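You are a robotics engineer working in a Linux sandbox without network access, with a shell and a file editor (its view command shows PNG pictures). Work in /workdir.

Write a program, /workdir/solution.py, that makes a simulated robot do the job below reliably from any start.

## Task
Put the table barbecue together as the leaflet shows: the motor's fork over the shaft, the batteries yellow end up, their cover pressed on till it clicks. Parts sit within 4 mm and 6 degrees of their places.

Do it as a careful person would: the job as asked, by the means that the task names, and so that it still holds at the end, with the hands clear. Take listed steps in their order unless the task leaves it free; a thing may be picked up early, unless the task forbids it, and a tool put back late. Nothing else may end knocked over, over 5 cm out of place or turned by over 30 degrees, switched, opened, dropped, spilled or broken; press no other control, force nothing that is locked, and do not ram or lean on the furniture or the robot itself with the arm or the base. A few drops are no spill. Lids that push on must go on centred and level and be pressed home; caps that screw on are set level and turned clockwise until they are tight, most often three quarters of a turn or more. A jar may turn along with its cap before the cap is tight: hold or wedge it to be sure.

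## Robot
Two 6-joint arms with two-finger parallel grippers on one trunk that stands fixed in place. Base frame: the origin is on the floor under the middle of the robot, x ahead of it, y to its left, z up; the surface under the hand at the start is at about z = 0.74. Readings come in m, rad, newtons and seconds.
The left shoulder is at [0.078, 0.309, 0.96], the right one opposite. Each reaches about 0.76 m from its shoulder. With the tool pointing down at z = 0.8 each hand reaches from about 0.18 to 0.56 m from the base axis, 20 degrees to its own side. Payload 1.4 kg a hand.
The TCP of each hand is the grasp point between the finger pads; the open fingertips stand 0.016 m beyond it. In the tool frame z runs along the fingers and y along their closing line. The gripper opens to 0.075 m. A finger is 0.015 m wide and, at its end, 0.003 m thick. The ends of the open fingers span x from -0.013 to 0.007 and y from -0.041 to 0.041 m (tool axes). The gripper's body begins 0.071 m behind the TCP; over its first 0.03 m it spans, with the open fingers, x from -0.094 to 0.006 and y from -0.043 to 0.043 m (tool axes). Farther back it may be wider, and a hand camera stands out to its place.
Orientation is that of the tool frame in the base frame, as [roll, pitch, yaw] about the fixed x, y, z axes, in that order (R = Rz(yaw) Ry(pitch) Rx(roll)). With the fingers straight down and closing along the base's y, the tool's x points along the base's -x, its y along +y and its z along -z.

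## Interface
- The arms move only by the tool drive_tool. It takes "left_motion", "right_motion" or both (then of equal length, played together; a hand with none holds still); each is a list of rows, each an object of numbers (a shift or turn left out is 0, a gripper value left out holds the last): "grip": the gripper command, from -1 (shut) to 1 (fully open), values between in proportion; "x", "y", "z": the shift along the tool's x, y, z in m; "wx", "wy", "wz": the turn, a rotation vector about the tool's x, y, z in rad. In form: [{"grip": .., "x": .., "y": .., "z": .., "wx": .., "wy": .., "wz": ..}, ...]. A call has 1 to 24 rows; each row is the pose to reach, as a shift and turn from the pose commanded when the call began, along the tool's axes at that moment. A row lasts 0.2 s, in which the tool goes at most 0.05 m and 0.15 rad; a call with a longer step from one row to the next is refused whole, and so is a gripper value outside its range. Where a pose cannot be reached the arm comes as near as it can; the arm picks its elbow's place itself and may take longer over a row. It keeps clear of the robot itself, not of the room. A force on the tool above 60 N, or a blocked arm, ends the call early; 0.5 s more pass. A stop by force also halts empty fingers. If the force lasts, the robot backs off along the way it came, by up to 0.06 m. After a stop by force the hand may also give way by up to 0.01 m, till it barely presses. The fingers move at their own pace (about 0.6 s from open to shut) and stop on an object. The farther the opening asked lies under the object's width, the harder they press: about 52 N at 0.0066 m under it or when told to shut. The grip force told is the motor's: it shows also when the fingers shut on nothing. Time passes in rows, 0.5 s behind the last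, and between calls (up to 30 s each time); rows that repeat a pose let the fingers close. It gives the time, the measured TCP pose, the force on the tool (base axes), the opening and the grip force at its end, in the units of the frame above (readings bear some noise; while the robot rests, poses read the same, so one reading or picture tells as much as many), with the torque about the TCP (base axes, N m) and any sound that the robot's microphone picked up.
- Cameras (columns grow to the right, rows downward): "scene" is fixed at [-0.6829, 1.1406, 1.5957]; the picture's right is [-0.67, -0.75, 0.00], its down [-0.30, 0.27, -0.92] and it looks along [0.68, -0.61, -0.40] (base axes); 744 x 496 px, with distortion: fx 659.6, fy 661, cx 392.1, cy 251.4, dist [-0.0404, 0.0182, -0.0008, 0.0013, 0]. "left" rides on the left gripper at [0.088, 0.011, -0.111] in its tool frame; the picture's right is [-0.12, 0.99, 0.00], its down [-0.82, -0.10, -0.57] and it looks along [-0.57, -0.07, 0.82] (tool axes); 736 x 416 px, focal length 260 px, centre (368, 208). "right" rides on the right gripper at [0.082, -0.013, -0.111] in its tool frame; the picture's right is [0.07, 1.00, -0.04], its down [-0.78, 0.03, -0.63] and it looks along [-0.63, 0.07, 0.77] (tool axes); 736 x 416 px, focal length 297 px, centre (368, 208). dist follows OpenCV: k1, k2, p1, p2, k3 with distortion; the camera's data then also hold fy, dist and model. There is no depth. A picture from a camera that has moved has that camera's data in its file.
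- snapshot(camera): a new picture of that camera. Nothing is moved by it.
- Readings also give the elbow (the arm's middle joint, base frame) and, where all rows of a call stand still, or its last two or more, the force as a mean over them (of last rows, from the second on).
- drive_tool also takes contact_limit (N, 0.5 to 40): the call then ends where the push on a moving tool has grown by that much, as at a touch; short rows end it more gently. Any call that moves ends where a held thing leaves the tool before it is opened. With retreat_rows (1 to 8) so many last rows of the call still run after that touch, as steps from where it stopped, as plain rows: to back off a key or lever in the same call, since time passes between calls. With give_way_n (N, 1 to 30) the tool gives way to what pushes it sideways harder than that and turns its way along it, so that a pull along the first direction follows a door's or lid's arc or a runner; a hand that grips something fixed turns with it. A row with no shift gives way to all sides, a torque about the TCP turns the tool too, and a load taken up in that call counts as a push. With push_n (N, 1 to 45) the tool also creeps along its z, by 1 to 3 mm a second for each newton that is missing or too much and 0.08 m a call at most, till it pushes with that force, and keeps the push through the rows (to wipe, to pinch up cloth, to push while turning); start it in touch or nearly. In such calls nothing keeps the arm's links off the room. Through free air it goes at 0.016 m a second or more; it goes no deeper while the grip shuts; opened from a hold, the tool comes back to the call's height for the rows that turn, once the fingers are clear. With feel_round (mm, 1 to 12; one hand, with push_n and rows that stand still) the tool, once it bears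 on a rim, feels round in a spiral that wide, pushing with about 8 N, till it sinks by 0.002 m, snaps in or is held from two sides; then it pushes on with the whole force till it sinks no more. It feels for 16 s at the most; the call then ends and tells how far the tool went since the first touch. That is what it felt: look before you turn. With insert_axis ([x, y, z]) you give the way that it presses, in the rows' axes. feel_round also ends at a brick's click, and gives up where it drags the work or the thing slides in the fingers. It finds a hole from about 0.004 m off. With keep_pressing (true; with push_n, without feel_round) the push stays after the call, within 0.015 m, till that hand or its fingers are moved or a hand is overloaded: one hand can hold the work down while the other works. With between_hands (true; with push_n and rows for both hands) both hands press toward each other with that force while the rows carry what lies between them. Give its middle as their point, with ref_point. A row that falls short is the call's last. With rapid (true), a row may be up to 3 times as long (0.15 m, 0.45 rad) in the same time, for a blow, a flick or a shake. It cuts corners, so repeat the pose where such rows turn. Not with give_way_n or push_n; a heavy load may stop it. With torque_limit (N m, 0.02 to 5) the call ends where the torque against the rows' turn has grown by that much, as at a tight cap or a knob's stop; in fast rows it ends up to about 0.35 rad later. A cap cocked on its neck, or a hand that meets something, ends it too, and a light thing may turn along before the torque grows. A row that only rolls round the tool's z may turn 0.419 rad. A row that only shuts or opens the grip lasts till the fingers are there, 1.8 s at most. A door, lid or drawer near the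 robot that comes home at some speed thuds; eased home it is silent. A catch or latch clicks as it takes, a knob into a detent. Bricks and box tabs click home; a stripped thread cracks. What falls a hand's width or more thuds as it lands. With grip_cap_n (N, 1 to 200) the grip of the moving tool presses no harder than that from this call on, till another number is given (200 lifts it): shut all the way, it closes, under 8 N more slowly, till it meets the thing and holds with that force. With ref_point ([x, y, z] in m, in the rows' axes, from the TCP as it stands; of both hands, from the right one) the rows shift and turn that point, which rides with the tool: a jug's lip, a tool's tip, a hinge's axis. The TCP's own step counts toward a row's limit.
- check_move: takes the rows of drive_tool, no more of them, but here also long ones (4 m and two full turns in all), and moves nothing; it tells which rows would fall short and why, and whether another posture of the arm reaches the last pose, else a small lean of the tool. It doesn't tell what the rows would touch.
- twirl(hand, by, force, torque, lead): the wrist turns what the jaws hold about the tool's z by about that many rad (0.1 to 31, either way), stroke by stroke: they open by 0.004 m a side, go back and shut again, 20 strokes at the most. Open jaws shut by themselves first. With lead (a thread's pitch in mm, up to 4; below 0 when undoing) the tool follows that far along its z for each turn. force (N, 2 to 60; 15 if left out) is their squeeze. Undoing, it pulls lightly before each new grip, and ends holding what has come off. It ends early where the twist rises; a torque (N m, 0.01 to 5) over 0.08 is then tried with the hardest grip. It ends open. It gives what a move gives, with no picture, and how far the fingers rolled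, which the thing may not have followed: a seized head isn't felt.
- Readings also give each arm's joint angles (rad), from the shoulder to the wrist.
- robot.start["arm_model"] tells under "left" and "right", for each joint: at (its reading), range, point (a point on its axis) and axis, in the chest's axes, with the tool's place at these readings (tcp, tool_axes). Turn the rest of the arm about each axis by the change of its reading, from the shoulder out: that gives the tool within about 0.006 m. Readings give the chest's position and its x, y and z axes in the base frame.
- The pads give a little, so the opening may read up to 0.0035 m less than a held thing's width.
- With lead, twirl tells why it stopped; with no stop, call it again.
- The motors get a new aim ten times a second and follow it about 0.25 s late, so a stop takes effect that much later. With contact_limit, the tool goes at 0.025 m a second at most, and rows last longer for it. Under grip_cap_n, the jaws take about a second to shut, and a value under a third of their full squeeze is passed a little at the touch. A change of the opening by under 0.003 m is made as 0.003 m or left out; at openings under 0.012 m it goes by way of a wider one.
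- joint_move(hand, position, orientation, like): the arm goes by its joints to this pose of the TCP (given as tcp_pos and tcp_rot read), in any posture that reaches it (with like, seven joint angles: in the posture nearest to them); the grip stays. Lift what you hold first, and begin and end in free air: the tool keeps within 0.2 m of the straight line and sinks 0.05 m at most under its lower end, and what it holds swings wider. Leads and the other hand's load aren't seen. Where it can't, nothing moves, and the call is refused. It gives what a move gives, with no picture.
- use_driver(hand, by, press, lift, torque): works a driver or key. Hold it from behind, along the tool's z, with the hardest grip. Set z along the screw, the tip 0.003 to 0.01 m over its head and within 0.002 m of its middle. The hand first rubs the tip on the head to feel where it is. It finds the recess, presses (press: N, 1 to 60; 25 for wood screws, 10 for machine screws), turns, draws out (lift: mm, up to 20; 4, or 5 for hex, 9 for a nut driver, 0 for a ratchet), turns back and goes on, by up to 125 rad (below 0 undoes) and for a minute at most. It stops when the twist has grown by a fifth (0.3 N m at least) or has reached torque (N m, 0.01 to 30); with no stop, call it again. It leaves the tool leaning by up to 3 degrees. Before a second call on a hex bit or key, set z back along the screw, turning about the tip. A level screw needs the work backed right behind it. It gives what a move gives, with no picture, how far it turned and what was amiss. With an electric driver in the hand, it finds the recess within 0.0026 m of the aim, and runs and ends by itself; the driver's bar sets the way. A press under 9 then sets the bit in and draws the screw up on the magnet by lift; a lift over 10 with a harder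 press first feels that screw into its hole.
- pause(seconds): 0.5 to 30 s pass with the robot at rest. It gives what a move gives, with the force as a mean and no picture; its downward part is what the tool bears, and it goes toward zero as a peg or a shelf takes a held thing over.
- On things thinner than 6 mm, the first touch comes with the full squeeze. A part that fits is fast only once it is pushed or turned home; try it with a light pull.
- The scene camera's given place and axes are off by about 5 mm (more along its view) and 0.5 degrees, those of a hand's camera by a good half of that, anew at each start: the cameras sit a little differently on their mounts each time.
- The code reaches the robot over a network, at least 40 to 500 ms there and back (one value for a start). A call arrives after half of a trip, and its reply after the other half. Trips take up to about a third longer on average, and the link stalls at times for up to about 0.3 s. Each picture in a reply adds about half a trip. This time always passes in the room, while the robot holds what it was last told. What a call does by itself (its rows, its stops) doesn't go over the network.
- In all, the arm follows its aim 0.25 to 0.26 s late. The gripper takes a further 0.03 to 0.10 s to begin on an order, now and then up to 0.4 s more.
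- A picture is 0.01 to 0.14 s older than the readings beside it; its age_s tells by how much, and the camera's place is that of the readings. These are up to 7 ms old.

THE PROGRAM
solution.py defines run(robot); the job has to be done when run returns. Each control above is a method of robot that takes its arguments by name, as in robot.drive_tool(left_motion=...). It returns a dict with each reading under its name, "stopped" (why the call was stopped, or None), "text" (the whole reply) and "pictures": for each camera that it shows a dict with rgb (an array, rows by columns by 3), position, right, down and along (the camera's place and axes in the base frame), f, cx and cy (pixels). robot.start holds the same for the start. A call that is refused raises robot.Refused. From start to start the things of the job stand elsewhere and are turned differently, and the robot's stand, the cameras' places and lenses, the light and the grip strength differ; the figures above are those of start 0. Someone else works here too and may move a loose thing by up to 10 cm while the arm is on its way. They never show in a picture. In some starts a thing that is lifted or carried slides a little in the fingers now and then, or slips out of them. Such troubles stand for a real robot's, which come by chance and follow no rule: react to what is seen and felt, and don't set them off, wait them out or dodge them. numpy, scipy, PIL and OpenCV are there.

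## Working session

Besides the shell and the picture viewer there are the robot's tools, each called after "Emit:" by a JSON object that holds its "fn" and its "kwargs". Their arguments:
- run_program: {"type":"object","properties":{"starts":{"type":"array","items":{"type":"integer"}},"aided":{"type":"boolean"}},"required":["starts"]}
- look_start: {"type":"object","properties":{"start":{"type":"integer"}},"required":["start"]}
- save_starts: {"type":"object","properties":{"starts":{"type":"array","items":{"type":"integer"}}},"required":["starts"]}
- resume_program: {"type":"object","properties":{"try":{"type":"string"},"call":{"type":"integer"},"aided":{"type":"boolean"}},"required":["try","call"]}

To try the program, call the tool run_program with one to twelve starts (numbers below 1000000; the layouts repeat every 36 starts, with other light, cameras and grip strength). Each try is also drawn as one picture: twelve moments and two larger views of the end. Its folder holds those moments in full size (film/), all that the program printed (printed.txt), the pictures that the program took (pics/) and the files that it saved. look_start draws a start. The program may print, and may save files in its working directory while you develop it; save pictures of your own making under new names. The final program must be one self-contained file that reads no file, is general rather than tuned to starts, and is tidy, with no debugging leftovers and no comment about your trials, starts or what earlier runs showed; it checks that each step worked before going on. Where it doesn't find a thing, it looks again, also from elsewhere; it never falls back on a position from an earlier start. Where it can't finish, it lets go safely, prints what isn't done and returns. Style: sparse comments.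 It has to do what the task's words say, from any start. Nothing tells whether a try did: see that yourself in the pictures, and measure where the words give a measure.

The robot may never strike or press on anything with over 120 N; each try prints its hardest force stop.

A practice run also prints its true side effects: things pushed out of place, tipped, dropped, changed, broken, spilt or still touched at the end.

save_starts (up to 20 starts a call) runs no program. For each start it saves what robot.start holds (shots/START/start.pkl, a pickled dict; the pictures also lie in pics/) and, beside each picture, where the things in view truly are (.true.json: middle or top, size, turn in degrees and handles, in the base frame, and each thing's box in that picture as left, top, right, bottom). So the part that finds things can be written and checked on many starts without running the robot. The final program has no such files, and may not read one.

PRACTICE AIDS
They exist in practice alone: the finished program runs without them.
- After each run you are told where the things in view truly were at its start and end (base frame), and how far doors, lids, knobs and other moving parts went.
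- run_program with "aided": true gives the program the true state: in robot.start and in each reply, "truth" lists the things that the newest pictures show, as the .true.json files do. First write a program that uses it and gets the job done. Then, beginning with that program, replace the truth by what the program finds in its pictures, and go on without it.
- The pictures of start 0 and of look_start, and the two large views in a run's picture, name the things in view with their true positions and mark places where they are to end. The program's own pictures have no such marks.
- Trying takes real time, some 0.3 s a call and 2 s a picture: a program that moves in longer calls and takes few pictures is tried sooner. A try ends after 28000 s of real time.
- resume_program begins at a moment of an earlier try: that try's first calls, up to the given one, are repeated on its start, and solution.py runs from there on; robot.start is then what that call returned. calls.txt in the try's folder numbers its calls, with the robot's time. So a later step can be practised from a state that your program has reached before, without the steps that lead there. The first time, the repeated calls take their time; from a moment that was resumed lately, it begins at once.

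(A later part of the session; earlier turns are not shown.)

```bash
cd /workdir && cat src/i_job.py
```

```text
from g_plan import *  # build: drop


# ---------------------------------------------------------------- handling the parts

CREEP = sigmas(0.4, 0.1, 0.4, 0.15, 0.8, 0.15)
OFFSETS = np.transpose(combinations(*[np.arange(-3.2, 3.3, 0.4) * MM] * 2))
PATIENCE = 45


class Handler(Planner):
    """Takes, carries, drags and seats things, and checks each move."""

    def base(self, step):
        return self.all(MOTOR)[0] if STEPS[step][0] in (BATTERY, COVER) else self.trough

    def seat(self, step):
        base, seat = self.base(step), self.seat_on_trough(step)
        if base is not self.trough:
            seat = inv(self.seat_on_trough(self.parts.index(base))) @ seat
        return base.at @ seat

    def off_seat(self, step):
        off = twist_between(np.eye(4), inv(self.seat(step)) @ self.parts[step].at)
        return off * [1, 1, 1, STEPS[step][0] not in (SHAFT, SPIT), 1, STEPS[step][0] is not BATTERY]

    def in_seat(self, step):
        """Whether a part is in its seat, anywhere within the play that it has there."""
        off = np.abs(self.off_seat(step))
        off[:2] = (off[:2] - self.parts[step].kind.slack).clip(0)
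        return bool(norm(off[:3]) < 0.0033 and norm(off[3:]) < 6 * DEG)

    def approach(self, arm, thing, grip, opening, short=0, rise=0):
        """Brings the jaws to a pose on the thing, looking on the way."""
        planned = thing.at @ grip
        thing.tried.append(planned)
        self.park(self.other(arm))
        self.hover(arm, planned)
        for back in [0.03] * (3 if opening > WIDEST else 1) + [short]:
            view = self.look(arm)
            seen = self.track(view, thing)
            if seen is False:
                raise Lost(thing)
            if seen is None and len(thing.tried) < 6:
                thing.tried += [planned] * 2
                raise Trouble(f"the {thing.kind.name} is hidden from the {arm.side} hand")
            self.mind_twins([view], thing)
            change = twist_between(planned, thing.at @ grip)
            if norm(change[:3]) > 0.012 or norm(change[3:]) > 8 * DEG:
                thing.tried.pop()
                raise Trouble(f"the {thing.kind.name} has moved")
            if arm.solve(shift(z=np.array([0, rise])) @ thing.at @ grip)[1].min() < 0:
                raise Trouble(f"the {thing.kind.name} is out of the {arm.side} arm's reach")
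            if back > short:
                arm.jaws(opening)
            arm.trim()
            arm.move(self.stand_off(arm, thing.at @ grip, back, opening), 0.008)

    def grasp(self, arm, thing, hold):
        kind = thing.kind
        self.approach(arm, thing, self.grips(kind)[hold], self.opening(kind, hold), rise=self.lift(thing))
        blocked = norm(arm.miss[:3]) > 0.007
        if not blocked:
            arm.jaws(0)
        print('  width', arm.width, 'miss', arm.miss / sigmas(1, 1, 1, 1, 1, 1))  # dev
        gripped = -0.0035 < arm.width - kind.holds.widths[hold] * self.scale < 0.002 and arm.width > 0.001
        if blocked or not gripped:
            arm.jaws(self.opening(kind, hold))
            arm.move(self.stand_off(arm, arm.at, 0.03, arm.width))
            raise Trouble(f"the {kind.name} was not gripped well")

    def take(self, arm, thing, hold, like):
        kind, grip = thing.kind, self.grips(thing.kind)[hold]
        note(f'{kind.name.split()[-1]}:{arm.side[0]}{hold}@{kind.holds.rows[hold, 4]:.0f}')  # dev
        thing.local = thing.local @ kind.turns[like]
        self.grasp(arm, thing, hold)
        offset = twist_between(np.eye(4), inv(arm.at) @ thing.at @ grip)
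        print('  offset', offset / sigmas(1, 1, 1, 1, 1, 1))  # dev
        centred = nudged(np.eye(4), offset * [1, 0, 1, 0, 1, 0])
        lift = shift(z=self.lift(thing))
        thing.origins.append((thing.parent, thing.local))
        thing.attach(arm, arm.at @ centred @ inv(grip), sigmas(1.2, 0.6, 1.2, 0.6, 0.8, 0.6))
        arm.hold(thing)
        self.track_load(self.look(arm), thing, carried=False)
        lifted = lift @ thing.at
        arm.move(lift @ arm.aim, 0.008)
        self.watch(arm)
        if thing.at[2, 3] < lifted[2, 3] - 0.003:
            arm.trim()
            arm.move(self.within_reach(arm, shift(*(lifted - thing.at)[:3, 3]) @ arm.at), 0.004)

    def preview(self, arm, tool):
        """Looks at the trough from where a load that hides it is going to be held."""
        self.park(self.other(arm))
        self.travel(arm, self.within_reach(arm, shift(z=0.08) @ tool), 0.065)
        if not self.track(self.look(arm), self.trough):
            raise Lost(self.trough)

    def watch(self, arm, base=None):
        """Looks at how the load sits in the hand, and at what it is to go on."""
        view = self.look(arm)
        arm.held.loosen(CREEP)
        if base is not None and not self.track(view, base):
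            base = self.trough if base.rides_on(self.trough) else base
            fit = self.fit(view, base)
            if fit.length > 150 and fit.score < base.kind.plain:
                raise Lost(base)
        self.track_load(view, arm.held)

    def bring_over(self, arm, place):
        """Brings the load to a place by way of a height at which it has room all round."""
        tools = shift(z=np.arange(6) * 0.01) @ place @ inv(arm.held.local)
        tools[0] = self.within_reach(arm, tools[0])
        angles, spare = arm.solve(tools)
        gaps = self.clearance(arm, angles, arm.width, self.load_of(arm))
        roomy = np.argmax(gaps.clip(0, 0.017).round(3) * (spare > 0.02))
        self.travel(arm, tools[roomy])
        if roomy:
            arm.trim()
            arm.move(tools[roomy], 0.004)
            arm.move(tools[0], 0.006)

    def lower(self, arm, place, start, end):
        """Lets the load down over a place until it bears; tells how high over it that is."""
        lag = 0
        for height in np.r_[np.arange(start - 0.002, end + 0.001, -0.004), end]:
            arm.move(shift(z=height) @ place @ inv(arm.held.local), 0.003)
            print('  down', round(height / MM), arm.miss / sigmas(1, 1, 1, 1, 1, 1), arm.force)  # dev
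            if arm.miss[2] > np.clip(lag + 0.0018, 0.0028, 0.006):
                break
            lag = arm.miss[2]
        return arm.held.at[2, 3] - place[2, 3]

    def insert(self, arm, base, seat, entry):
        """Lets the load into a seat on `base`. Where it lands on the rim, it is lifted and tried
        at the likeliest spot that is left."""
        thing, rim = arm.held, entry * self.scale
        stretch = np.maximum(thing.kind.slack / 0.0018, 1)
        chances = np.exp(-0.5 * (norm(OFFSETS, axis=1) / 0.0013) ** 2)
        caught = np.clip(entry - (0.003 if thing.kind is SHAFT else 0.01), 0.004, 0.01)
        home, caught, lip = (0.0032, 0.0036, 0.007) if thing.kind is COVER else (0.004, caught, rim)

        def tool(aside, height):
            return self.within_reach(arm, base.at @ seat @ shift(*aside, height) @ inv(thing.local))

        def off():
            return twist_between(np.eye(4), inv(base.at @ seat) @ thing.at)

        self.bring_over(arm, base.at @ seat @ shift(z=rim + 0.02))
        for attempt in range(16):
            aside = OFFSETS[chances.argmax()] * stretch
            base.loosen(0.5 * RATTLED * (attempt > 0))
            for height in (0.012, 0.007, 0.003)[attempt > 0:]:
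                if attempt % 2 == 0 and height > 0.003:
                    self.watch(arm, base)
                if attempt == 0 or height == 0.003:
                    arm.trim()
                arm.move(tool(aside, rim + height), 0.004)
                print('  over', aside / MM, off() / sigmas(1, 1, 1, 1, 1, 1), 'miss', arm.miss / sigmas(1, 1, 1, 1, 1, 1), arm.force)  # dev
            chances *= 1 - 0.8 * np.exp(-0.5 * (norm(OFFSETS - off()[:2] / stretch, axis=1) / 0.0006) ** 2)
            height = self.lower(arm, base.at @ seat @ shift(*aside), rim, 0)
            near_enough = home if attempt < 2 else caught
            if height < near_enough:
                self.watch(arm, base)
                print('  lowered', (off() / sigmas(1, 1, 1, 1, 1, 1)).round(1))  # dev
                if off()[2] < near_enough and norm(off()[3:]) < 4 * DEG:
                    return
            note('x')  # dev
            rim = lip = max(lip, min(height, entry * self.scale + 0.004))
            arm.move(tool(aside, rim + 0.012), 0.008)
        raise Trouble(f"the {thing.kind.name} does not go into its seat")

    def centre(self, arm, step):
        """Shifts a load that has much play in its seat to the middle of it."""
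        for _ in range(3):
            *aside, height = self.off_seat(step)[:3]
            if norm(aside * (arm.held.kind.slack > 0.002)) < 0.001:
                break
            note('c')  # dev
            arm.move(self.seat(step) @ shift(z=0.006) @ inv(arm.held.local), 0.003)
            arm.trim()
            self.lower(arm, self.seat(step), 0.005, np.clip(height, 0, 0.002))
            self.watch(arm, self.base(step))
            print('  centred', self.off_seat(step) / sigmas(1, 1, 1, 1, 1, 1))  # dev

    def release(self, arm, thing, parent, place, deviations):
        """Opens the jaws a little and draws them away. The thing rests level with the place."""
        arm.held, thing.fallen = None, parent is self.table and place[2, 2] < 0.9
        thing.attach(parent, nudged(place, twist_between(place, thing.at) * (PUSHED > 0)), deviations)
        arm.jaws(arm.width + 0.008)
        self.withdraw(arm)

    def withdraw(self, arm):
        tool = arm.at
        arm.move(self.within_reach(arm, shift(z=0.028) @ tool), 0.008)
        self.hover(arm, tool)

    def suppose_seated(self, step):
        thing, slack = self.parts[step], self.parts[step].kind.slack
        off = self.off_seat(step)[:2].clip(-slack / 2, slack / 2)
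        thing.attach(self.base(step), self.seat(step) @ shift(*off),
                     sigmas(*(0.6 * slack / MM), 0.5, 0.4, 0.3, 0.6))

    def looks_seated(self, views, step):
        """Whether the pictures show a part in its seat; None if they cannot show it."""
        self.suppose_seated(step)
        for view in views:
            self.track(view, self.base(step))
        self.mind_jolt(views, self.parts[step])
        seen = [self.observe(view, self.parts[step]) for view in views]
        print('  end', self.parts[step].kind.name, seen, (self.off_seat(step) / sigmas(1, 1, 1, 1, 1, 1)).round(1))  # dev
        if any(one is not None for one in seen):
            return any(seen) and self.in_seat(step)

    def check(self, views, step):
        """Makes sure that a part is in its seat; in doubt, by closer looks from more and more sides.
        The grate has so much play that it is seated anew if it has strayed."""
        thing, closer = self.parts[step], []
        middle = apply(self.seat(step), thing.kind.shape.middle * self.scale)
        for sides in ((0.8, -0.8), (-1.6, 0, 1.6), ()):
            if self.looks_seated(views, step) is not False:
                break
            if not sides:
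                self.done.discard(step)
                thing.fallen = True
                raise Lost(thing)
            note('?')  # dev
            self.suppose_seated(step)
            views = closer = closer + self.look_at(middle, 0.2, sides)
        strayed = thing.kind is GRATE and norm(self.off_seat(step)[:2]) > 0.0018 + 0.0007 * self.recentrings
        if strayed and self.docked and np.isfinite(self.plan_direct(step)[0]):
            self.recentrings += 1
            self.done.discard(step)

    def put(self, arm, step):
        thing, base = self.parts[step], self.base(step)
        self.insert(arm, base, inv(base.at) @ self.seat(step), thing.kind.entry)
        if thing.kind in (GRATE, SHAFT, SPIT):
            self.centre(arm, step)
        self.done.add(step)
        self.latched |= thing.kind is COVER and arm.clicked
        self.shaken |= thing.kind is MOTOR or step == len(STEPS) - 2
        self.release(arm, thing, base, self.seat(step), JOLTED)
        self.check([self.look(arm)], step)
        thing.tried.clear()

    def put_back(self, arm):
        thing, (parent, local) = arm.held, arm.held.origins[-1]
        note('back')  # dev
        *aside, height = thing.at[:3, 3] - (parent.at @ local)[:3, 3]
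        if norm(aside) < 0.005 and height < self.lift(thing) - 0.008:
            self.lower(arm, parent.at @ local, height, 0)
        elif parent is self.table:
            return self.set_down(arm, parent.at @ local)
        else:
            self.insert(arm, parent, local, thing.kind.entry if parent.rides_on(self.trough) else thing.kind.lift)
        self.release(arm, thing, parent, parent.at @ local, JOLTED)

    def set_down(self, arm, spot):
        thing = arm.held
        self.travel(arm, self.within_reach(arm, shift(z=0.018) @ spot @ inv(thing.local)))
        self.watch(arm)
        arm.trim()
        self.lower(arm, spot, 0.012, -0.001)
        self.release(arm, thing, self.table, spot, STANDING)
        if self.track(self.look(arm), thing) is False:
            raise Lost(thing)

    def press(self, step):
        """Presses on a seated part with the fingertips, ever harder, till it clicks."""
        cost, arm, touch = self.plan_press(step)
        self.presses += 1
        if not np.isfinite(cost):
            raise Trouble("no hand can press on the cover")
        self.approach(arm, self.trough, touch, 0.024, 0.008)
        start, arm.clicked = arm.at, False
        for force in (6, 14, 22, 28, 34, 40, 45, 45):
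            arm.push(force)
            print('  press', force, twist_between(start, arm.at) / sigmas(1, 1, 1, 1, 1, 1), arm.force, tru('cover', 'trough'))  # dev
            if arm.clicked or start[2, 3] - arm.at[2, 3] > 0.02:
                break
        self.latched, self.shaken = arm.clicked, True
        note(f'press{force}{"!" if arm.clicked else "?"}')  # dev
        arm.move(start, 0.003)
        self.withdraw(arm)
        self.check([self.look(arm)], step)

    def pull(self, thing):
        """Slides a part into reach under a fingertip, and tells whether there was a way to."""
        plan = self.plan_pull(thing)
        if plan is None:
            return False
        arm, tool, way = plan
        note(f'pull{thing.kind.name}{arm.joints_for(tool)[0].round(1)}{way.round(3)}')  # dev
        touch, thing.pulls = inv(thing.at) @ tool, thing.pulls + 1
        self.approach(arm, thing, inv(thing.at) @ shift(z=0.008) @ tool, WIDEST)
        arm.trim()
        pressed = shift(z=-0.006) @ thing.at @ touch
        arm.move(pressed, 0.003)
        print('  pressed', arm.miss / sigmas(1, 1, 1, 1, 1, 1), arm.force)  # dev
        thing.attach(self.table, shift(*way) @ thing.at, STANDING + PUSHED * [0.7, 0.7, 0, 0, 0, 3])
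        arm.move(shift(*way) @ pressed, 0.005)
        print('  pulled', arm.miss / sigmas(1, 1, 1, 1, 1, 1), arm.force)  # dev
        self.withdraw(arm)
        view = self.look(arm)
        self.mind_slide(view, thing, np.linspace(-way / 8, -way, 8), 60)
        if not self.track(view, thing):
            raise Lost(thing)
        return True

    def drag(self, path):
        """Slides the trough along a way as far as one grip takes it; tells whether to its end."""
        plan = self.plan_trough_grip(path)
        if plan is None:
            raise Trouble("no hand can move the trough")
        arm, hold, reach = plan
        note(f'drag:{arm.side[0]}{reach}/{len(path)}>{yaw_of(path[-1]) / DEG:.0f}')  # dev
        self.grasp(arm, self.trough, hold)
        offset, self.shaken = inv(self.trough.at) @ arm.at, bool(self.done)
        self.trough.attach(arm, self.trough.at, STANDING)
        try:
            arm.follow(arm.solve(path[:reach] @ offset)[0], pace=0.2)
            self.trough.tried.clear()
            arm.move(arm.at, 0.004)
        finally:
            self.release(arm, self.trough, self.table, path[reach - 1], STANDING + PUSHED / 2)
        if not self.track(self.look(arm), self.trough):
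            raise Lost(self.trough)
        return reach == len(path)


# ---------------------------------------------------------------- the job

COVERED_BY = {GRATE: SPIT, REST: SPIT, SHAFT: BATTERY, MOTOR: BATTERY, BATTERY: COVER, SPIT: GUARD}
COVER_STEP = [kind for kind, _, _ in STEPS].index(COVER)


class Job(Handler):
    def __init__(self, robot):
        super().__init__(robot)
        self.done, self.missing, self.errands = set(), [], []
        self.arrived = self.docked = self.shaken = self.latched = False
        self.presses = self.recentrings = 0

    def take_stock(self):
        self.survey()
        self.trough, self.parts = self.all(TROUGH)[0], []
        for kind, _, _ in STEPS:
            self.parts.append(next(thing for thing in self.all(kind) if thing not in self.parts))
        self.mark_table()

    def carry(self, arm, step, hold, like, errand):
        """Takes up a part. What is to be done with it is tried in turn till the hand is free."""
        self.errands = [errand, self.put_back, self.put_back]
        self.done.discard(step)
        self.take(arm, self.parts[step], hold, like)

    def move_aside(self, step, keep_off=()):
        plan = self.plan_shift(step, keep_off)
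        if plan is not None:
            arm, hold, like, spot = plan
            note('aside')  # dev
            self.carry(arm, step, hold, like, partial(self.set_down, spot=spot))
        return plan is not None

    def bring_trough(self, step):
        """Works toward a place for the trough where the hands reach all its seats, and tells
        whether there was anything to do."""
        path, barring = self.plan_drag([k for k in range(step, len(STEPS) if step else 1)
                                        if k not in self.done], DRAG_COST * (1 + 2 * self.arrived))
        if barring:
            swept = [(TROUGH.shape, stand @ pose(np.eye(3) * self.scale)) for stand in path]
            if not self.move_aside(self.parts.index(barring[0]), swept):
                raise Trouble(f"the {barring[0].kind.name} is in the trough's way")
        elif len(path) > 1:
            self.arrived = self.drag(path) and step > 0
        else:
            self.docked = step > 0
        return bool(barring) or len(path) > 1

    def review(self):
        """Checks the parts that are in place and can still be reached."""
        views = self.look_at(apply(self.trough.body[1], TROUGH.shape.middle), 0.26)
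        if not sum(bool(self.track(view, self.trough)) for view in views):
            raise Lost(self.trough)
        placed = [STEPS[step][0] for step in self.done]
        for step in sorted(self.done):
            if COVERED_BY.get(STEPS[step][0]) not in placed:
                self.check(views, step)
        self.shaken = False

    def look_again(self, thing):
        """Looks whether a thing and its neighbours are still where they were."""
        views = self.look_at(thing.at[:3, 3], 0.26)
        for other in self.things:
            if other.parent is self.table and norm(other.at[:3, 3] - thing.at[:3, 3]) < 0.15:
                seen = [self.track(view, other) for view in views]
                if False in seen and not any(seen):
                    raise Lost(other)

    def take_easiest(self, step):
        """Gives a step that one of the like parts which is easiest to take."""
        open_steps = [k for k in range(len(STEPS)) if STEPS[k][0] is STEPS[step][0] and k not in self.done]
        other = min(open_steps, key=lambda k: self.taking(self.parts[k]) + 0.5 * (k != step))
        self.parts[step], self.parts[other] = self.parts[other], self.parts[step]

    def advance(self, step):
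        """Does the next thing that a step needs."""
        thing = self.parts[step]
        easiest = min(self.seat_costs(arm, step).min() for arm in self.arms)
        if (step and not self.docked or easiest > HOPELESS_COST) and self.bring_trough(step):
            return
        if self.shaken:
            return self.review()
        if thing.kind is SHAFT and step + 1 in self.done and self.move_aside(step + 1):
            return
        if thing.kind is BATTERY:
            self.take_easiest(step)
            thing = self.parts[step]
        unsteady = thing.kind in (BATTERY, MOTOR) or thing.at[2, 2] < 0.9
        if self.taking(thing) > (HOPELESS_COST + 2 if unsteady else PULL_COST) + thing.pulls and self.pull(thing):
            return
        cost, arm, hold, like = self.plan_direct(step)
        print(' cost', round(cost, 1), round(easiest, 1))  # dev
        regrip = REGRIP_COST + RESCUE * thing.fallen if thing.parent is self.table else 2 * HOPELESS_COST
        if cost > easiest + regrip and self.move_aside(step):
            return
        if not np.isfinite(cost):
            if self.bring_trough(step):
                return
            self.look_again(thing)
            raise Trouble(f"no hand can bring the {thing.kind.name} to its seat")
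        if thing.kind in (GRATE, GUARD) and not thing.rides_on(self.trough):
            self.preview(arm, self.seat(step) @ self.grips(thing.kind)[hold])
        self.carry(arm, step, hold, like, partial(self.put, step=step))

    def recover(self, thing):
        """Finds a thing again. It may have gone with what it rests on, or fallen."""
        base = thing.parent
        if isinstance(base, Thing) and not thing.fallen:
            views = self.look_at(apply(base.body[1], base.kind.shape.middle), 0.32)
            if not sum(bool(self.track(view, base)) for view in views):
                return self.recover(base)
            if False not in [self.track(view, thing) for view in views]:
                return
            thing.fallen = True
        steps = [step for step, part in enumerate(self.parts) if part.rides_on(thing) and thing.fallen]
        self.done -= set(steps)
        likely = [thing.at] + [self.seat(step) for step in steps[:1]]
        self.search(thing, likely + [parent.at @ local for parent, local in thing.origins[-1:]])
        if steps and self.in_seat(steps[0]):
            self.suppose_seated(steps[0])
            self.done, thing.fallen = self.done | set(steps), False
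        self.shaken |= bool(self.done) and (bool(steps) or thing is self.trough)
        self.docked &= thing is not self.trough

    def act(self):
        """Does the one thing that is most urgent, and tells whether there was any."""
        busy = [arm for arm in self.arms if arm.held]
        if self.missing:
            self.recover(self.missing[-1])
            self.missing.pop()
        elif busy:
            self.errands[0](busy[0])
        elif COVER_STEP in self.done and not self.latched and self.presses < 3:
            self.press(COVER_STEP)
        elif len(self.done) < len(STEPS):
            self.advance(min(set(range(len(STEPS))) - self.done))
        else:
            return False
        return True

    def take_in(self, trouble):
        """Takes note of what has gone wrong."""
        note(f'[{trouble} #{len(LOG)}]')  # dev
        if not isinstance(trouble, Lost):
            self.errands = self.errands[1:] or [self.let_go]
            return
        thing = trouble.thing
        if thing.parent in self.arms:
            thing.parent.held, thing.fallen = None, True
            thing.attach(self.table, shift(z=self.level - thing.at[2, 3]) @ thing.at, JOLTED)
        self.missing.append(thing)

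    def let_go(self, arm):
        """Sets the load down at the nearest free spot of the table that the hand can reach."""
        spots = np.concatenate([self.free_spots(arm.held, lie)[0] for lie in arm.held.kind.lies])
        costs = (self.strain(arm, spots @ inv(arm.held.local), 0.02)
                 + 10 * norm(twist_between(arm.held.at, spots) * np.repeat([1, 0.1], 3), axis=1))
        if not np.isfinite(costs).any():
            raise Trouble(f"there is no place for the {arm.held.kind.name}")
        self.set_down(arm, spots[costs.argmin()])

    def work(self):
        self.take_stock()
        most, idle = 0, 0
        while idle < PATIENCE:
            try:
                if not self.act():
                    return
            except Trouble as trouble:
                idle += 10 if self.missing and not isinstance(trouble, Lost) else 2
                self.take_in(trouble)
            most, idle = max(most, len(self.done)), 0 if len(self.done) > most else idle + 1
        raise Trouble("the job makes no headway")

    def wind_up(self):
        """Frees the hands, draws them back, and says what is left undone."""
        for arm in self.arms:
            for chore in [self.let_go] * bool(arm.held) + [self.park]:
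                try:
                    chore(arm)
                except Trouble as trouble:
                    print(f"While clearing up: {trouble}.")
        left = [kind.name for step, (kind, _, _) in enumerate(STEPS) if step not in self.done]
        left += ["the cover's click"] * (not self.latched)
        print(f"Not done: {', '.join(left)}." if left else "The barbecue is put together.")


def run(robot):
    job = Job(robot)
    try:
        job.work()
    except Trouble as trouble:
        print(f"Stopped: {trouble}.")
    job.wind_up()
```

```bash
cd /workdir && cat src/e_room.py
```

```text
from d_arm import *  # build: drop


# ---------------------------------------------------------------- seeing and moving in the room

TRUNK = Shape([box(-150, 148, -430, 430, 830, 897), box(-90, 50, -60, 60, 0, 1700)]
              + [rod((60, s * 300, 897), (60, s * 300, 1000), 52) for s in SIDES], step=100)
STANDING = sigmas(1, 1, 0.3, 0.15, 0.15, 1)
PUSHED = sigmas(7, 7, 0, 0, 0, 4)
RATTLED = sigmas(1, 1, 0.3, 0.7, 0.2, 0.4)
JOLTED = sigmas(2, 2, 3, 2, 2, 2)


class Room:
    """The things on the table as the cameras see them, and the arms among them."""

    def __init__(self, robot):
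        self.robot, self.belief, self.things = robot, Belief(), []
        self.table = Frame(self.belief, None, shift(z=0.74), sigmas(0, 0, 8, 0, 0, 0))
        self.arms = [Arm(robot, self.belief, side) for side in HANDS]
        self.scene, self.unknown = None, 0.0

    @property
    def scale(self):
        return self.belief.scale

    @property
    def level(self):
        return self.table.at[2, 3]

    def other(self, arm):
        return self.arms[arm is self.arms[0]]

    def all(self, kind):
        return [thing for thing in self.things if thing.kind is kind]

    def add(self, kind, at, deviations):
        """Takes note of a thing on the table, and of what it holds if it is a rack."""
        thing = Thing(kind, self.table, inv(self.table.at) @ at, deviations)
        self.things += [thing] + [Thing(part, thing, shift(*np.multiply(place, MM * self.scale)), loose)
                                  for part, place, loose in STOCK.get(kind, ())]
        return thing

    # seeing

    def look(self, arm=None):
        """A new picture from a hand, or from the scene camera, without the robot in it."""
        name = arm.side if arm else "scene"
        picture = self.robot.snapshot(camera=name)["pictures"][name]
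        if arm:
            arm.stand_at(camera_pose(picture) @ inv(arm.mount))
        elif self.scene is None:
            self.scene = Frame(self.belief, None, camera_pose(picture), sigmas(8, 8, 8, .5, .5, .5))
        frame = arm.camera if arm else self.scene
        view = View(picture, frame.at)
        view.frame, view.reading = frame, arm and arm.reading
        if arm:
            gripper = gripper_shape(arm.width)
            if arm.finger_views < 4 and arm.width > 0.05 and not arm.held:
                self.find_fingers(arm, view, gripper)
            for hull in gripper.hulls:
                view.blank(apply(arm.at, hull), 16 if hull[:, 2].max() < -0.05 else 3)
        for hull in TRUNK.hulls:
            view.blank(hull)
        for seen in [self.other(arm)] if arm else self.arms:
            centres, radii, _ = seen.balls(seen.angles, seen.width)
            upper = np.linspace(*seen.links(seen.angles)[0][:2], 7)
            view.blank_balls(np.r_[centres, upper], np.r_[radii, [0.04] * 7] + 0.012)
        return view

    def find_fingers(self, arm, view, gripper):
        """The fingers' outline tells how the camera truly sits on the hand."""
        slope = arm.slope() - lever(arm.at[:3, 3] - view.eye) @ arm.camera.slope()
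        noise = np.diag(sigmas(0.3, 0.3, 0.3, 0.3, 0.3, 0.3) ** 2)
        fit = fit_shape(view, gripper, arm.at, slope @ self.belief.spread @ slope.T + noise, 1)
        if fit.over(0.4):
            self.accept(view, arm, fit, slope, noise)
            arm.finger_views += 1

    def restored(self, view):
        """The view, with its camera placed by all that is known now."""
        if view.reading is not None:
            view.frame.parent.stand_at(view.reading)
        view.camera = view.frame.at
        return view

    def expect(self, view, thing):
        """How the thing's pose in the picture follows from the states, and the picture's noise."""
        self.restored(view)
        sight = thing.at[:3, 3] - view.eye
        slope = thing.slope() - lever(sight) @ view.frame.slope()
        slope[:3, 0] -= sight
        blur = 0.1 * MM + 0.25 * norm(sight) / view.f
        return slope, np.diag([blur] * 3 + [blur / thing.kind.shape.extent] * 3) ** 2

    def accept(self, view, frame, fit, slope, noise):
        surprise = twist_between(frame.at, fit.at)
        noise = noise + np.diag(np.repeat(0.08 * norm(surprise.reshape(2, 3), axis=1), 3)) ** 2
        self.belief.update(slope, noise, fit.information, fit.information @ surprise + fit.pull)
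        view.camera = view.frame.at

    def whole(self, thing, riders):
        into = inv(thing.body[1])
        return thing.kind.shape.joined([(t.kind.shape, into @ t.body[1]) for t in riders])

    def fit(self, view, thing, tries=20, doubt=np.zeros(6)):
        """Fits a thing, and with the trough the parts that sit snugly on it."""
        slope, noise = self.expect(view, thing)
        extra = both(thing.parent.at[:3, :3]) * doubt
        spread = slope @ self.belief.spread @ slope.T + noise + extra @ extra.T
        snug = [t for t in self.things
                if thing.kind is TROUGH and t.kind in (REST, MOTOR, COVER) and t.rides_on(thing)]
        others = [t.body for t in self.things if t is not thing and t not in snug]
        return fit_shape(view, self.whole(thing, snug), thing.at, spread, self.scale, others, tries)

    def observe(self, view, thing, doubt=None, tries=20):
        """Corrects the belief by the thing's edges. With `doubt` it may have moved that far.
        Tells whether the thing was seen, or None if the picture cannot show it."""
        shaded = thing.kind is GRATE and isinstance(thing.parent, Thing)
        fit, plain = self.fit(view, thing, tries), thing.kind.plain - 0.11 * shaded
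        if fit.length < 50:
            return None
        for widening, least in ((1, plain), (2.5, plain + 0.12)) if doubt is not None else ():
            moved = self.fit(view, thing, 100 if fit.score > 0.55 else 500, widening * doubt)
            if (moved.over(max(least, fit.score + 0.02 + 15 / fit.length))
                    and moved.evidence > 1.1 * fit.evidence):
                thing.loosen(widening * doubt)
                fit = moved
            if fit.over(plain):
                break
        if fit.over(plain):
            self.accept(view, thing, fit, *self.expect(view, thing))
        return fit.over(plain)

    def track(self, view, thing):
        """Observes a thing that may have moved a little, and first what it rests on, which
        vouches for it if it is hidden."""
        doubt, vouched = PUSHED + JOLTED * thing.fallen, None
        if isinstance(thing.parent, Thing):
            doubt, vouched = RATTLED, self.track(view, thing.parent)
        thing.loosen(0.05 * doubt)
        seen = self.observe(view, thing, doubt)
        return vouched if seen is None else seen

    def track_load(self, view, thing, carried=True):
        """A rod in the hand is seen along its length, which does not show how far it sticks out."""
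        doubt = sigmas(2, 0.2, 2, 0.3, 0.16 / thing.kind.shape.extent, 0.3)
        if carried and self.fit(view, thing).length > 50:
            slides = np.outer(np.arange(-21, 10, 1.5) * MM, UP)
            if not self.mind_swivel(view, thing, slides) and thing.kind is not SHAFT:
                self.mind_slide(view, thing, slides)
        before, is_rod = thing.local, thing.kind in (SHAFT, SPIT)
        self.observe(view, thing, doubt if carried and not is_rod else None)
        thing.local = thing.local @ shift((inv(thing.local) @ before)[0, 3] * is_rod)

    def fits(self, view, thing, poses, tries, doubt):
        """Fits a thing from each of some poses."""
        before, fits = thing.local, []
        for thing.local in inv(thing.parent.at) @ poses:
            fits.append(self.fit(view, thing, tries, doubt))
        thing.local = before
        return fits

    def evidence(self, views, thing, poses, tries, doubt=np.zeros(6)):
        """How well the pictures bear out each of some poses of a thing."""
        gains = np.zeros(len(poses))
        for view in views:
            gains += [fit.evidence for fit in self.fits(view, thing, poses, tries, doubt)]
        print('  slide', gains.round())  # dev
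        return gains

    def choose(self, views, thing, poses, tries, doubt=np.zeros(6)):
        """Moves a thing to the one of the poses that the pictures bear out clearly better, if any."""
        choices = inv(thing.parent.at) @ [thing.at, *poses]
        gains = self.evidence(views, thing, [thing.at, *poses], tries, doubt)
        gains[0] += 12 + 0.05 * abs(gains[0])
        thing.local = choices[gains.argmax()]
        return gains.argmax()

    def mind_offset(self, views, thing):
        """Notes how far a long part lies from the middle of its rack."""
        offsets = np.arange(-24, 25, 4) * MM
        gains = self.evidence(views, thing, thing.at @ shift(offsets), 10) + 40 * (offsets == 0)
        thing.local = thing.local @ shift(np.average(offsets, weights=np.exp((gains - gains.max()) / 20)))

    def mind_slide(self, view, thing, slides, tries=4):
        """Notes by which of some shifts the thing has slid, if it has."""
        z = thing.at[2, 3]  # dev
        if self.choose([view], thing, pose(position=slides) @ thing.at, tries):
            note(f'slid{(z - thing.at[2, 3]) / MM:.0f}')  # dev
            thing.loosen(sigmas(0.7, 0, 1, 0, 0.5, 0))

    def mind_swivel(self, view, thing, slides):
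        """Notes if a load has clearly turned between the pads rather than slid, and tells so."""
        def best(poses):
            return max(self.fits(view, thing, poses @ thing.at, 10, doubt), key=lambda fit: fit.evidence)

        pads, doubt = thing.parent.at @ shift(z=PAD), sigmas(1, 0, 1, 0, 1.5, 0)
        turned = best(pads @ pose(ry(np.arange(-24, 25, 4) * DEG)) @ inv(pads))
        if norm(twist_between(turned.at, thing.at)[3:]) < 3 * DEG:
            return False
        slid = best(pose(position=slides))
        clear = turned.over(slid.score + 0.15) and turned.evidence > slid.evidence + (80 if turned.over(0.78) else 200)
        if clear:
            note(f'swivel{norm(twist_between(turned.at, thing.at)[3:]) / DEG:.0f}')  # dev
            thing.local = inv(thing.parent.at) @ turned.at
            thing.loosen(doubt)
        return clear

    def mind_jolt(self, views, thing):
        """Notes if a thing lies askew on its seat, or beside it."""
        poses = [self.fit(view, thing, 200, widening * JOLTED).at for view in views for widening in (1, 2.5)]
        poses = [at for at in poses if at[2, 3] > thing.at[2, 3] - 0.002]
        if poses and self.choose(views, thing, poses, 10, JOLTED / 4):
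            thing.loosen(JOLTED)

    def mind_twins(self, views, thing):
        """Turns a thing round in the belief if the pictures show it the other way round."""
        def evidence(view, local):
            thing.local = local
            if thing.kind is not BATTERY:
                return self.fit(view, thing).evidence
            ends = apply(thing.body[1], [[0, 0, 0.039], [0, 0, 0.008]])
            axis, sight = thing.at[:3, 2], unit(self.restored(view).eye - ends[0])
            facing = sight - axis * (axis @ sight)
            yellow = view.lab()[view.index(view.project(ends + 0.012 * unit(facing))[0])][:, 2]
            return (yellow[0] - yellow[1]) * view.shows(ends).all() * (norm(facing) > 0.4)

        doubted = thing.kind is BATTERY or thing.fallen
        choices = [thing.local @ twin for twin in [np.eye(4)] + thing.kind.twins
                   if doubted or twin[2, 2] > 0]
        if len(choices) > 1:
            gains = np.array([sum(evidence(view, local) for view in views) for local in choices])
            print('  twins', thing.kind.name, gains)  # dev
            gains[0] += 12
            thing.local = choices[gains.argmax()]

    # moving

    def gap(self, centres, radii, bodies):
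        """The least distance of each set of balls from the table and the bodies."""
        gaps = centres[..., 2] - self.level - self.unknown + 0.003 * (radii < 0.002)
        for shape, placement in bodies:
            gaps = np.minimum(gaps, shape.distance(apply(inv(placement), centres), radii + 0.025))
        return (gaps - radii).min(-1)

    def clearance(self, arm, angles, width, load=None, ignore=()):
        """For each posture, the least gap between the arm with its load and everything else."""
        centres, radii, tool = arm.balls(angles, width)
        own = np.arange(len(radii) - 7)
        least = (TRUNK.distance(centres, radii + 0.05) - radii)[..., own[:-3]].min(-1) - 0.022
        if load is not None:
            own = np.r_[own, len(radii) + np.arange(len(load))]
            centres = np.concatenate([centres, apply(tool, load)], -2)
            radii = np.r_[radii, np.zeros(len(load))]
        bodies = [t.body for t in self.things if t is not arm.held and t not in ignore]
        least = np.minimum(least, self.gap(centres, radii, bodies + [(TRUNK, np.eye(4))]))

        shoulder, elbow = np.split(arm.links(angles)[0][..., :2, :], 2, -2)
        offsets, along = centres[..., own, :] - shoulder, unit(elbow - shoulder)
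        nearest = (offsets * along).sum(-1, keepdims=True).clip(0, 0.264) * along
        return np.minimum(least, (norm(offsets - nearest, axis=-1) - radii[own] - 0.04).min(-1))

    def load_of(self, arm):
        return arm.held and apply(arm.held.local, arm.held.kind.shape.probes * self.scale)

    def gap_between_arms(self, arm, angles):
        def balls(one, at):
            centres, radii, tool = one.balls(at, one.width)
            big = (radii > 0.008) | (np.arange(len(radii)) % 6 == 0)
            load = np.zeros((0, 3)) if one.held is None else self.load_of(one)[::4]
            return (np.concatenate([centres[..., big, :], apply(tool, load)], -2),
                    np.r_[radii[big], np.full(len(load), 0.01)])

        other = self.other(arm)
        (a, ra), (b, rb) = balls(arm, angles), balls(other, other.angles)
        return (norm(a[..., None, :] - b, axis=-1) - ra[:, None] - rb).min((-1, -2))

    def detours(self, arm, goal):
        """Paths of joint angles to a pose: the straight one, then up, over and down, ever wider."""
        ends = np.array([arm.command, arm.reading_for(goal)])
        slopes = np.multiply.outer([UP, (0.4, 0, 1)], np.arange(0, 0.4, 0.0125)).mT
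        legs = arm.joints_for(pose(position=slopes) @ ends[:, None, None])[0]
        legs[:, :, 1:] = legs[:, :, 1:].clip(*INNER_LIMITS)
        level = np.rint((ends[:, 2, 3].max() - ends[:, 2, 3]) / 0.0125).astype(int)
        shapes = [((0, 0), (0, 0), 0)] + [(slant, level + rise, 0) for slant in ((0, 0), (1, 0))
                                          for rise in range(0, 16, 3)]
        chance = np.random.default_rng(0)
        for width in np.linspace(0.1, 0.6, 150):
            bulge = width * (chance.normal(size=6) - [0, 0.5, 0.8, 0, 0, 0])
            shapes.append((chance.integers(0, 3, 2) // 2, chance.integers(0, level + 10), bulge))
        for slant, (up, down), bulge in shapes:
            first, last = legs[0, slant[0], :up + 1], legs[1, slant[1], :down + 1][::-1]
            count = int((np.abs(first[-1] - last[0]) + 3 * np.abs(bulge)).max() / 0.04) + 2
            share = np.linspace(0, 1, count)[1:-1, None]
            over = first[-1] + share * (last[0] - first[-1]) + np.sin(np.pi * share) * bulge
            path = np.r_[first, over.clip(*INNER_LIMITS), last]
            outward = ((arm.links(path)[0][:, 3] - arm.foot) * rz(path[:, 0])[..., 0]).sum(1)
            if outward.min() > min(0.09, *outward[[0, -1]]) - 0.01:
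                yield path

    def route(self, arm, goal):
        """The first path that keeps clear of everything and the load about level, or else the one
        that does so best."""
        plans = []
        for path in self.detours(arm, goal):
            gaps = np.minimum(self.clearance(arm, path, arm.width, self.load_of(arm)),
                              self.gap_between_arms(arm, path) - 0.02)
            gone = np.r_[0, np.cumsum(norm(np.diff(path, axis=0), axis=1))]
            wanted = np.minimum(np.minimum(gaps[0] + 0.02 * gone, 0.02),
                                gaps[-1] + 0.02 * (gone[-1] - gone)) - 0.002
            share = ((gaps + 0.003) / (wanted.clip(0) + 0.003))[gaps < wanted].min(initial=1)
            ups = arm.links(path)[2][:, 2, :3]
            tilts = np.arccos((ups @ ups[0]).clip(-1, 1)) * bool(arm.held)
            swing = max(0, tilts.max() - tilts[-1] - 0.45)
            if share > 0.45:
                plans.append((0.5 * swing + 0.01 * gone[-1] - min(share, 0.85), path))
            if share > 0.85 and not swing:
                break
        if plans and min(p[0] for p in plans) > -0.72: self.tight(arm, *min(plans, key=lambda plan: plan[0]))  # dev
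        return min(plans, key=lambda plan: plan[0])[1] if plans else None

    def travel(self, arm, goal, opening=None):
        path = self.route(arm, goal)
        if path is None:
            raise Trouble(f"the {arm.side} arm finds no free way")
        arm.follow(path, pace=0.6 if arm.held else 0.85)
        if not arm.in_step or norm(arm.miss[:3]) > (0.012 if arm.held else 0.005):
            arm.fall_in_step()
        if opening is not None and abs(opening - arm.width) > 0.004:
            arm.jaws(opening)

    def leanings(self, arm, tools):
        """The poses, leant ever more from or toward the shoulder."""
        leans = np.array([0, 0.05, -0.05, 0.1, -0.1, 0.2, -0.2, 0.35])
        axis = np.cross(tools[..., :3, 3] - arm.foot, UP)
        return nudged(tools, np.multiply.outer(leans, np.concatenate([0 * axis, unit(axis)], -1)))

    def within_reach(self, arm, tool):
        tools = self.leanings(arm, tool)
        return tools[np.argmax(arm.solve(tools)[1].clip(None, 0.01))]

    def stand_off(self, arm, tool, distance, opening):
        """A pose about that far behind the given one, in reach and with room for the jaws."""
        if distance < 0.01:
            return shift(z=distance) @ tool
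        back, up = combinations(distance * np.array([1, 0.7, 0.4]), distance * np.arange(5) / 3)
        tools = self.leanings(arm, shift(z=up) @ tool @ shift(z=-back)).reshape(-1, 4, 4)
        angles, spare = arm.solve(tools)
        cost = (norm(twist_between(tools[0], tools) * np.repeat([1, 0.15], 3), axis=1)
                + 20 * (distance / 6 - self.clearance(arm, angles, opening)).clip(0)
                + 20 * (0.03 - spare).clip(0))
        return tools[cost.argmin()]

    def hover(self, arm, tool):
        """Stands the open hand off from a pose, so that its camera sees what is there."""
        self.travel(arm, self.stand_off(arm, tool, 0.06, 0.065), 0.065)

    def park(self, arm):
        angles = np.array([np.sign(arm.foot[1]) * 0.7, 0.1, -0.1, -0.2, 0, 0])
        if np.abs(arm.angles - angles).max() > 0.25:
            self.travel(arm, arm.links(angles)[2])

    def visit(self, arm, target, heading, elevation, distance):
        """Brings a hand's camera to look at a point, as nearly as it can from the given side."""
        radial = np.arctan2(*(target - arm.foot)[1::-1])
        yaw, pitch, far = combinations(radial + np.arange(-2.1, 2.2, 0.3), np.arange(-0.3, 1.3, 0.2),
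                                       (1, 1.25, 1.5, 2, 2.6, 3.4))
        axes = rz(yaw) @ ry(-pitch) @ DOWN
        sight = arm.mount[:3, :3] @ rx(0.25)[:, 2]
        tools = pose(axes, target - axes @ arm.mount[:3, 3] - distance * far[:, None] * (axes @ sight))
        cost = norm(axes @ sight - rz(heading) @ ry(elevation)[:, 0], axis=1) + 0.6 * far
        angles, spare = arm.solve(tools)
        order = [k for k in np.argsort(cost) if spare[k] > 0.06][:60]
        free = (self.clearance(arm, angles[order], WIDEST, self.load_of(arm)) > 0.024) \
            & (self.gap_between_arms(arm, angles[order]) > 0.045)
        if not free.any():
            raise Trouble(f"the {arm.side} camera has no place to look from")
        self.travel(arm, tools[order][free][0], None if arm.held else WIDEST)
        return self.look(arm)
```

```bash
cd /workdir && cat dev/v.sh dev/hook.py dev/c.py dev/tr.py dev/rel.py dev/mk.py; ls runs/034_start160 | head; wc runs/034_start160/out.txt
```

```text
#!/bin/bash
# v.sh RUN from-pattern nlines : folded log from a pattern on
awk -v P="$2" 'index($0,P){s=1} s' /workdir/runs/$1/out.txt | awk '/^ +fit/{k=$4 $5; sub(/ scale.*/,""); gsub(/ +/," "); if(k!=last&&p)print p; p=$0;last=k;next} /slide/{next} {if(p)print p; p=""; gsub(/ +/," "); print substr($0,1,'${W:-130}')}' | grep -v "${X:-^$}" | head -n ${3:-30}
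# ---- dev hooks: logging
import pickle, time, traceback, builtins
np.set_printoptions(precision=2,suppress=True,linewidth=200)
LOG=[]; FITS=[]; OUT=[]; T0=time.time()
def print(*a,**k): OUT.append(' '.join(str(x) for x in a))
def say(*a): print(*a); builtins.print(*a)
NOTES=[]
def note(a):
    print('NOTE',a,len(LOG))
    if len(a)<3 or a not in NOTES[-1:]: NOTES.append(a)
class Tap:
    def __init__(s,r): s.r=r; s.start=r.start; s.Refused=r.Refused; LOG.append(('start',{},s.slim(r.start))); s.clock=0
    def slim(s,r):
        r=dict(r); r['pictures']={c:{**p,'rgb':cv2.imencode('.png',p['rgb'])[1]} for c,p in r.get('pictures',{}).items()}; return r
    def __getattr__(s,n):
        def f(**k):
            try: r=getattr(s.r,n)(**k)
            except s.r.Refused as e: print('   REFUSED',n,e); LOG.append((n,k,{'refused':str(e)})); raise
            LOG.append((n,k,s.slim(r))); s.clock=r.get('clock',s.clock)
            odd={a:b for a,b in r.items() if not a.startswith(('left_','right_','chest','left joints','right joints')) and a not in('text','pictures','clock','truth','taken','stopped','stops so far')}
            if odd or r['stopped']: print('   !!',len(LOG)-1,n,str(odd or r['stopped'])[:260])
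            return r
        return f
_fit=Room.fit
def fit(s,view,thing,*a,**k):
    t=time.time(); F=_fit(s,view,thing,*a,**k); d=twist_between(thing.at,F.at)/sigmas(1,1,1,1,1,1)
    sl,no=s.expect(view,thing)
    FITS.append(dict(pic=view.id,kind=thing.kind.name,camera=view.camera,guess=thing.at,at=F.at,scale=s.scale,score=F.score,length=F.length,spread=sl@s.belief.spread@sl.T+no,others=[(o.kind.name,o.at) for o in s.things if o is not thing]))
    print(f'     fit {len(FITS)-1} pic {view.id} {thing.kind.name} {F.score:.2f}/{F.length:.0f} d',d.round(1),f'scale {s.scale:.4f}')
    return F
Room.fit=fit
MASKS={}
def tight(s,arm,g,path):
    G=s.clearance(arm,path,arm.width,s.load_of(arm)); G0=s.clearance(arm,path,arm.width); A=s.gap_between_arms(arm,path)-.02; k=np.minimum(G,A).argmin()
    c,r,tool=arm.balls(path[k],arm.width)
    if arm.held: l=apply(tool,s.load_of(arm)); c=np.r_[c,l]; r=np.r_[r,0*l[:,0]]
    w=min([(s.gap(c,r,[t.body]),t.kind.name) for t in s.things if t is not arm.held]+[(s.gap(c,r,[(TRUNK,np.eye(4))]),'trunk')])
    print(f'  TIGHT {g:.2f} at {k}/{len(path)} all {G[k]*1000:.0f} noload {G0[k]*1000:.0f} arms {A[k]*1000:.0f} {w[1]} {w[0]*1000:.0f}',path[0],path[-1])
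Room.tight=tight
_look=Room.look
def look(s,arm=None):
    v=_look(s,arm); v.id=len(LOG)-1; MASKS[v.id]=np.packbits(v.clear); return v
Room.look=look
def finish():
    import re
    say(re.sub(r'(spit:[lr]\d+@-?\d+ ){6}','SP ',' '.join(NOTES)).replace(' is not where it should be',' LOST').replace('[the ','[')[:900],f'{time.time()-T0:.0f}s')
    open('out.txt','w').write('\n'.join(OUT)); pickle.dump(dict(log=LOG,fits=FITS,masks=MASKS),open('log.pkl','wb')); pickle.dump(STATES,open('states.pkl','wb'))
import io,zlib,glob
STATES={}
def dump_state(job):
    G={id(v):k for k,v in globals().items() if isinstance(v,(Kind,Shape)) or isinstance(v,type) and v.__module__==Job.__module__}
    G.update({id(k):f'LEAFLETS[{i}]' for i,k in enumerate(LEAFLETS)})
    class P(pickle.Pickler):
        def persistent_id(s,o): return 'robot' if o is job.robot else 'none' if isinstance(o,View) else G.get(id(o))
    b=io.BytesIO(); P(b).dump(job); STATES[len(LOG)-1]=zlib.compress(b.getvalue(),1); print('STATE',len(LOG)-1)
def load_state(robot,run,call):
    class U(pickle.Unpickler):
        def persistent_load(s,k): return robot if k=='robot' else None if k=='none' else eval(k)
    return U(io.BytesIO(zlib.decompress(pickle.load(open(f'/workdir/runs/{run}/states.pkl','rb'))[call]))).load()
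def dumping(cls,name):
    f=getattr(cls,name)
    def g(s,*a,**k):
        if isinstance(s.robot,Tap): dump_state(s)
        return f(s,*a,**k)
    setattr(cls,name,g)
dumping(Job,'act')
def tru(*names):
    r=[r for _,_,r in LOG if r.get('truth')]
    return ' | '.join(f"{x['name'].split()[-1]} {x['centre']} {x['yaw']:.0f} t{x.get('tilt')}" for x in (r[-1]['truth'] if r else []) if x['name'].split()[-1] in names)
def truths():
    T={}
    for _,_,r in LOG:
        t=r.get('truth') or []
        if isinstance(t,dict): t=t['things']
        N={}
        for a in t: N.setdefault(a['name'].split()[-1],{})[tuple(a['centre'])]=a
        for n,v in N.items():
            if len(v)>=len(T.get(n,[])): T[n]=list(v.values())
    return T
def from_truth(job,T,wide=sigmas(3,3,.3,.15,.15,2)):
    s=T['trough'][0]['size'][0]/.312; z=T['trough'][0]['foot_top_z'][0]+.002
    job.belief.scale=s; job.table.local[2,3]=z
    P=lambda t,dy=0:pose(rz((t['yaw']+dy)*DEG),(*t['centre'][:2],z))
    job.add(TROUGH,P(T['trough'][0])@shift(-.025*s,-.0225*s),wide)
    for n,k in dict(grate=GRATE,battery=BATTERY,cover=COVER,guard=GUARD).items():
        for t in T.get(n,[]): job.add(k,P(t),wide)
    job.add(MOTOR,P(T['motor'][0])@shift(.0055*s),wide)
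    for n,k,dy in (('rest',REST_RACK,0),('shaft',CRADLE,0),('spit',SPIT_RACK,90)):
        M=P(T[n][0],dy); M[:2,3]=np.mean([t['centre'][:2] for t in T[n]],0); M=M@shift(-STOCK[k][0][1][0]*MM*s)
        job.add(k,M,wide)
    if 'leaflet' in T: job.add(LEAFLETS[9],T['leaflet'],wide)
def assign(job):
    job.trough=job.all(TROUGH)[0]; job.parts=[]
    for kind,*_ in STEPS: job.parts.append([t for t in job.all(kind) if t not in job.parts][0])
    job.mark_table()
import pickle,sys,glob
D=pickle.load(open(sorted(glob.glob(f'/workdir/runs/*{sys.argv[1]}/log.pkl'))[-1],'rb')); s=sys.argv[2]
for i in range(int(sys.argv[3]),min(len(D['log']),int(sys.argv[4]))):
    n,k,r=D['log'][i]
    if n!='snapshot': print(i,n[:5],len(k.get(s+'_motion',[])),r.get('clock'),*[r.get(s+x) for x in('_tcp_pos','_tcp_rot','_gripper_width','_contact_force')])
# tr.py RUN names from to: truth entries in the log
import sys; sys.path.insert(0,'/workdir/dev')
import pickle,glob
D=pickle.load(open(sorted(glob.glob(f'/workdir/runs/*{sys.argv[1]}/log.pkl'))[-1],'rb')); a,b=int(sys.argv[3]),int(sys.argv[4])
for i,(n,k,r) in list(enumerate(D['log']))[a:b]:
    t=r.get('truth') or []
    if isinstance(t,dict): t=t['things']
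    o=[f"{x['name'].split()[-1]} {x['centre']} {x['yaw']} t{x.get('tilt')} {x['foot_top_z']} "+str({k:v for k,v in x.items() if k not in('name','centre','yaw','tilt','size','foot_top_z')} or '') for x in t if x['name'].split()[-1] in sys.argv[2].split(',')]
    if o and o!=globals().get('last'): print(i,' | '.join(x for x in o if x not in globals().get('last',[]))); last=o
# rel.py RUN name [a b]: truth of a part in the trough's axes over time (aided runs)
import sys,pickle,glob; sys.path.insert(0,'/workdir/src')
from b_parts import *
np.set_printoptions(precision=1,suppress=True,linewidth=200)
D=pickle.load(open(sorted(glob.glob(f'/workdir/runs/*{sys.argv[1]}/log.pkl'))[-1],'rb')); last=None
a,b=map(int,sys.argv[3:5]) if len(sys.argv)>3 else (0,10**6)
for i,(_,_,r) in list(enumerate(D['log']))[a:b]:
    N={}
    for x in r.get('truth') or []: N.setdefault(x['name'].split()[-1],[]).append(x)
    if 'trough' not in N: continue
    t=N['trough'][0]; s=t['size'][0]/.312
    M=pose(rz(t['yaw']*DEG),(*t['centre'][:2],t['foot_top_z'][0]+.002))@shift(-.025*s,-.0225*s)
    o=' '.join(f"{apply(inv(M),x['centre'])/s/MM} {wrap(x['yaw']-t['yaw'],180):.0f} t{x['tilt']}" for x in N.get(sys.argv[2],[]) if norm(apply(inv(M),x['centre'])[:2])<.2)
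    if o and o!=last: print(i,o); last=o
# mk.py RUN pics...: pictures with the masked parts tinted
import sys,pickle,cv2,numpy as np
D=pickle.load(open(f'/workdir/runs/{sys.argv[1]}/log.pkl','rb')); I=[]
for k in map(int,sys.argv[2:]):
    p=list(D['log'][k][2]['pictures'].values())[0]; im=cv2.imdecode(p['rgb'],1)[...,::-1].copy()
    m=np.unpackbits(D['masks'][k])[:im.shape[0]*im.shape[1]].reshape(im.shape[:2]); im[m==0]=im[m==0]*.6+[100,0,0]; I.append(cv2.resize(im,(552,312),interpolation=cv2.INTER_AREA))
I+=[0*I[0]]*(len(I)%2)
cv2.imwrite('/workdir/view/a.png',np.vstack([np.hstack(I[k:k+2]) for k in range(0,len(I),2)]))
calls.txt
film
film.png
log.pkl
out.txt
pics
printed.txt
solution.py
states.pkl
  3505  56487 296122 runs/034_start160/out.txt
```

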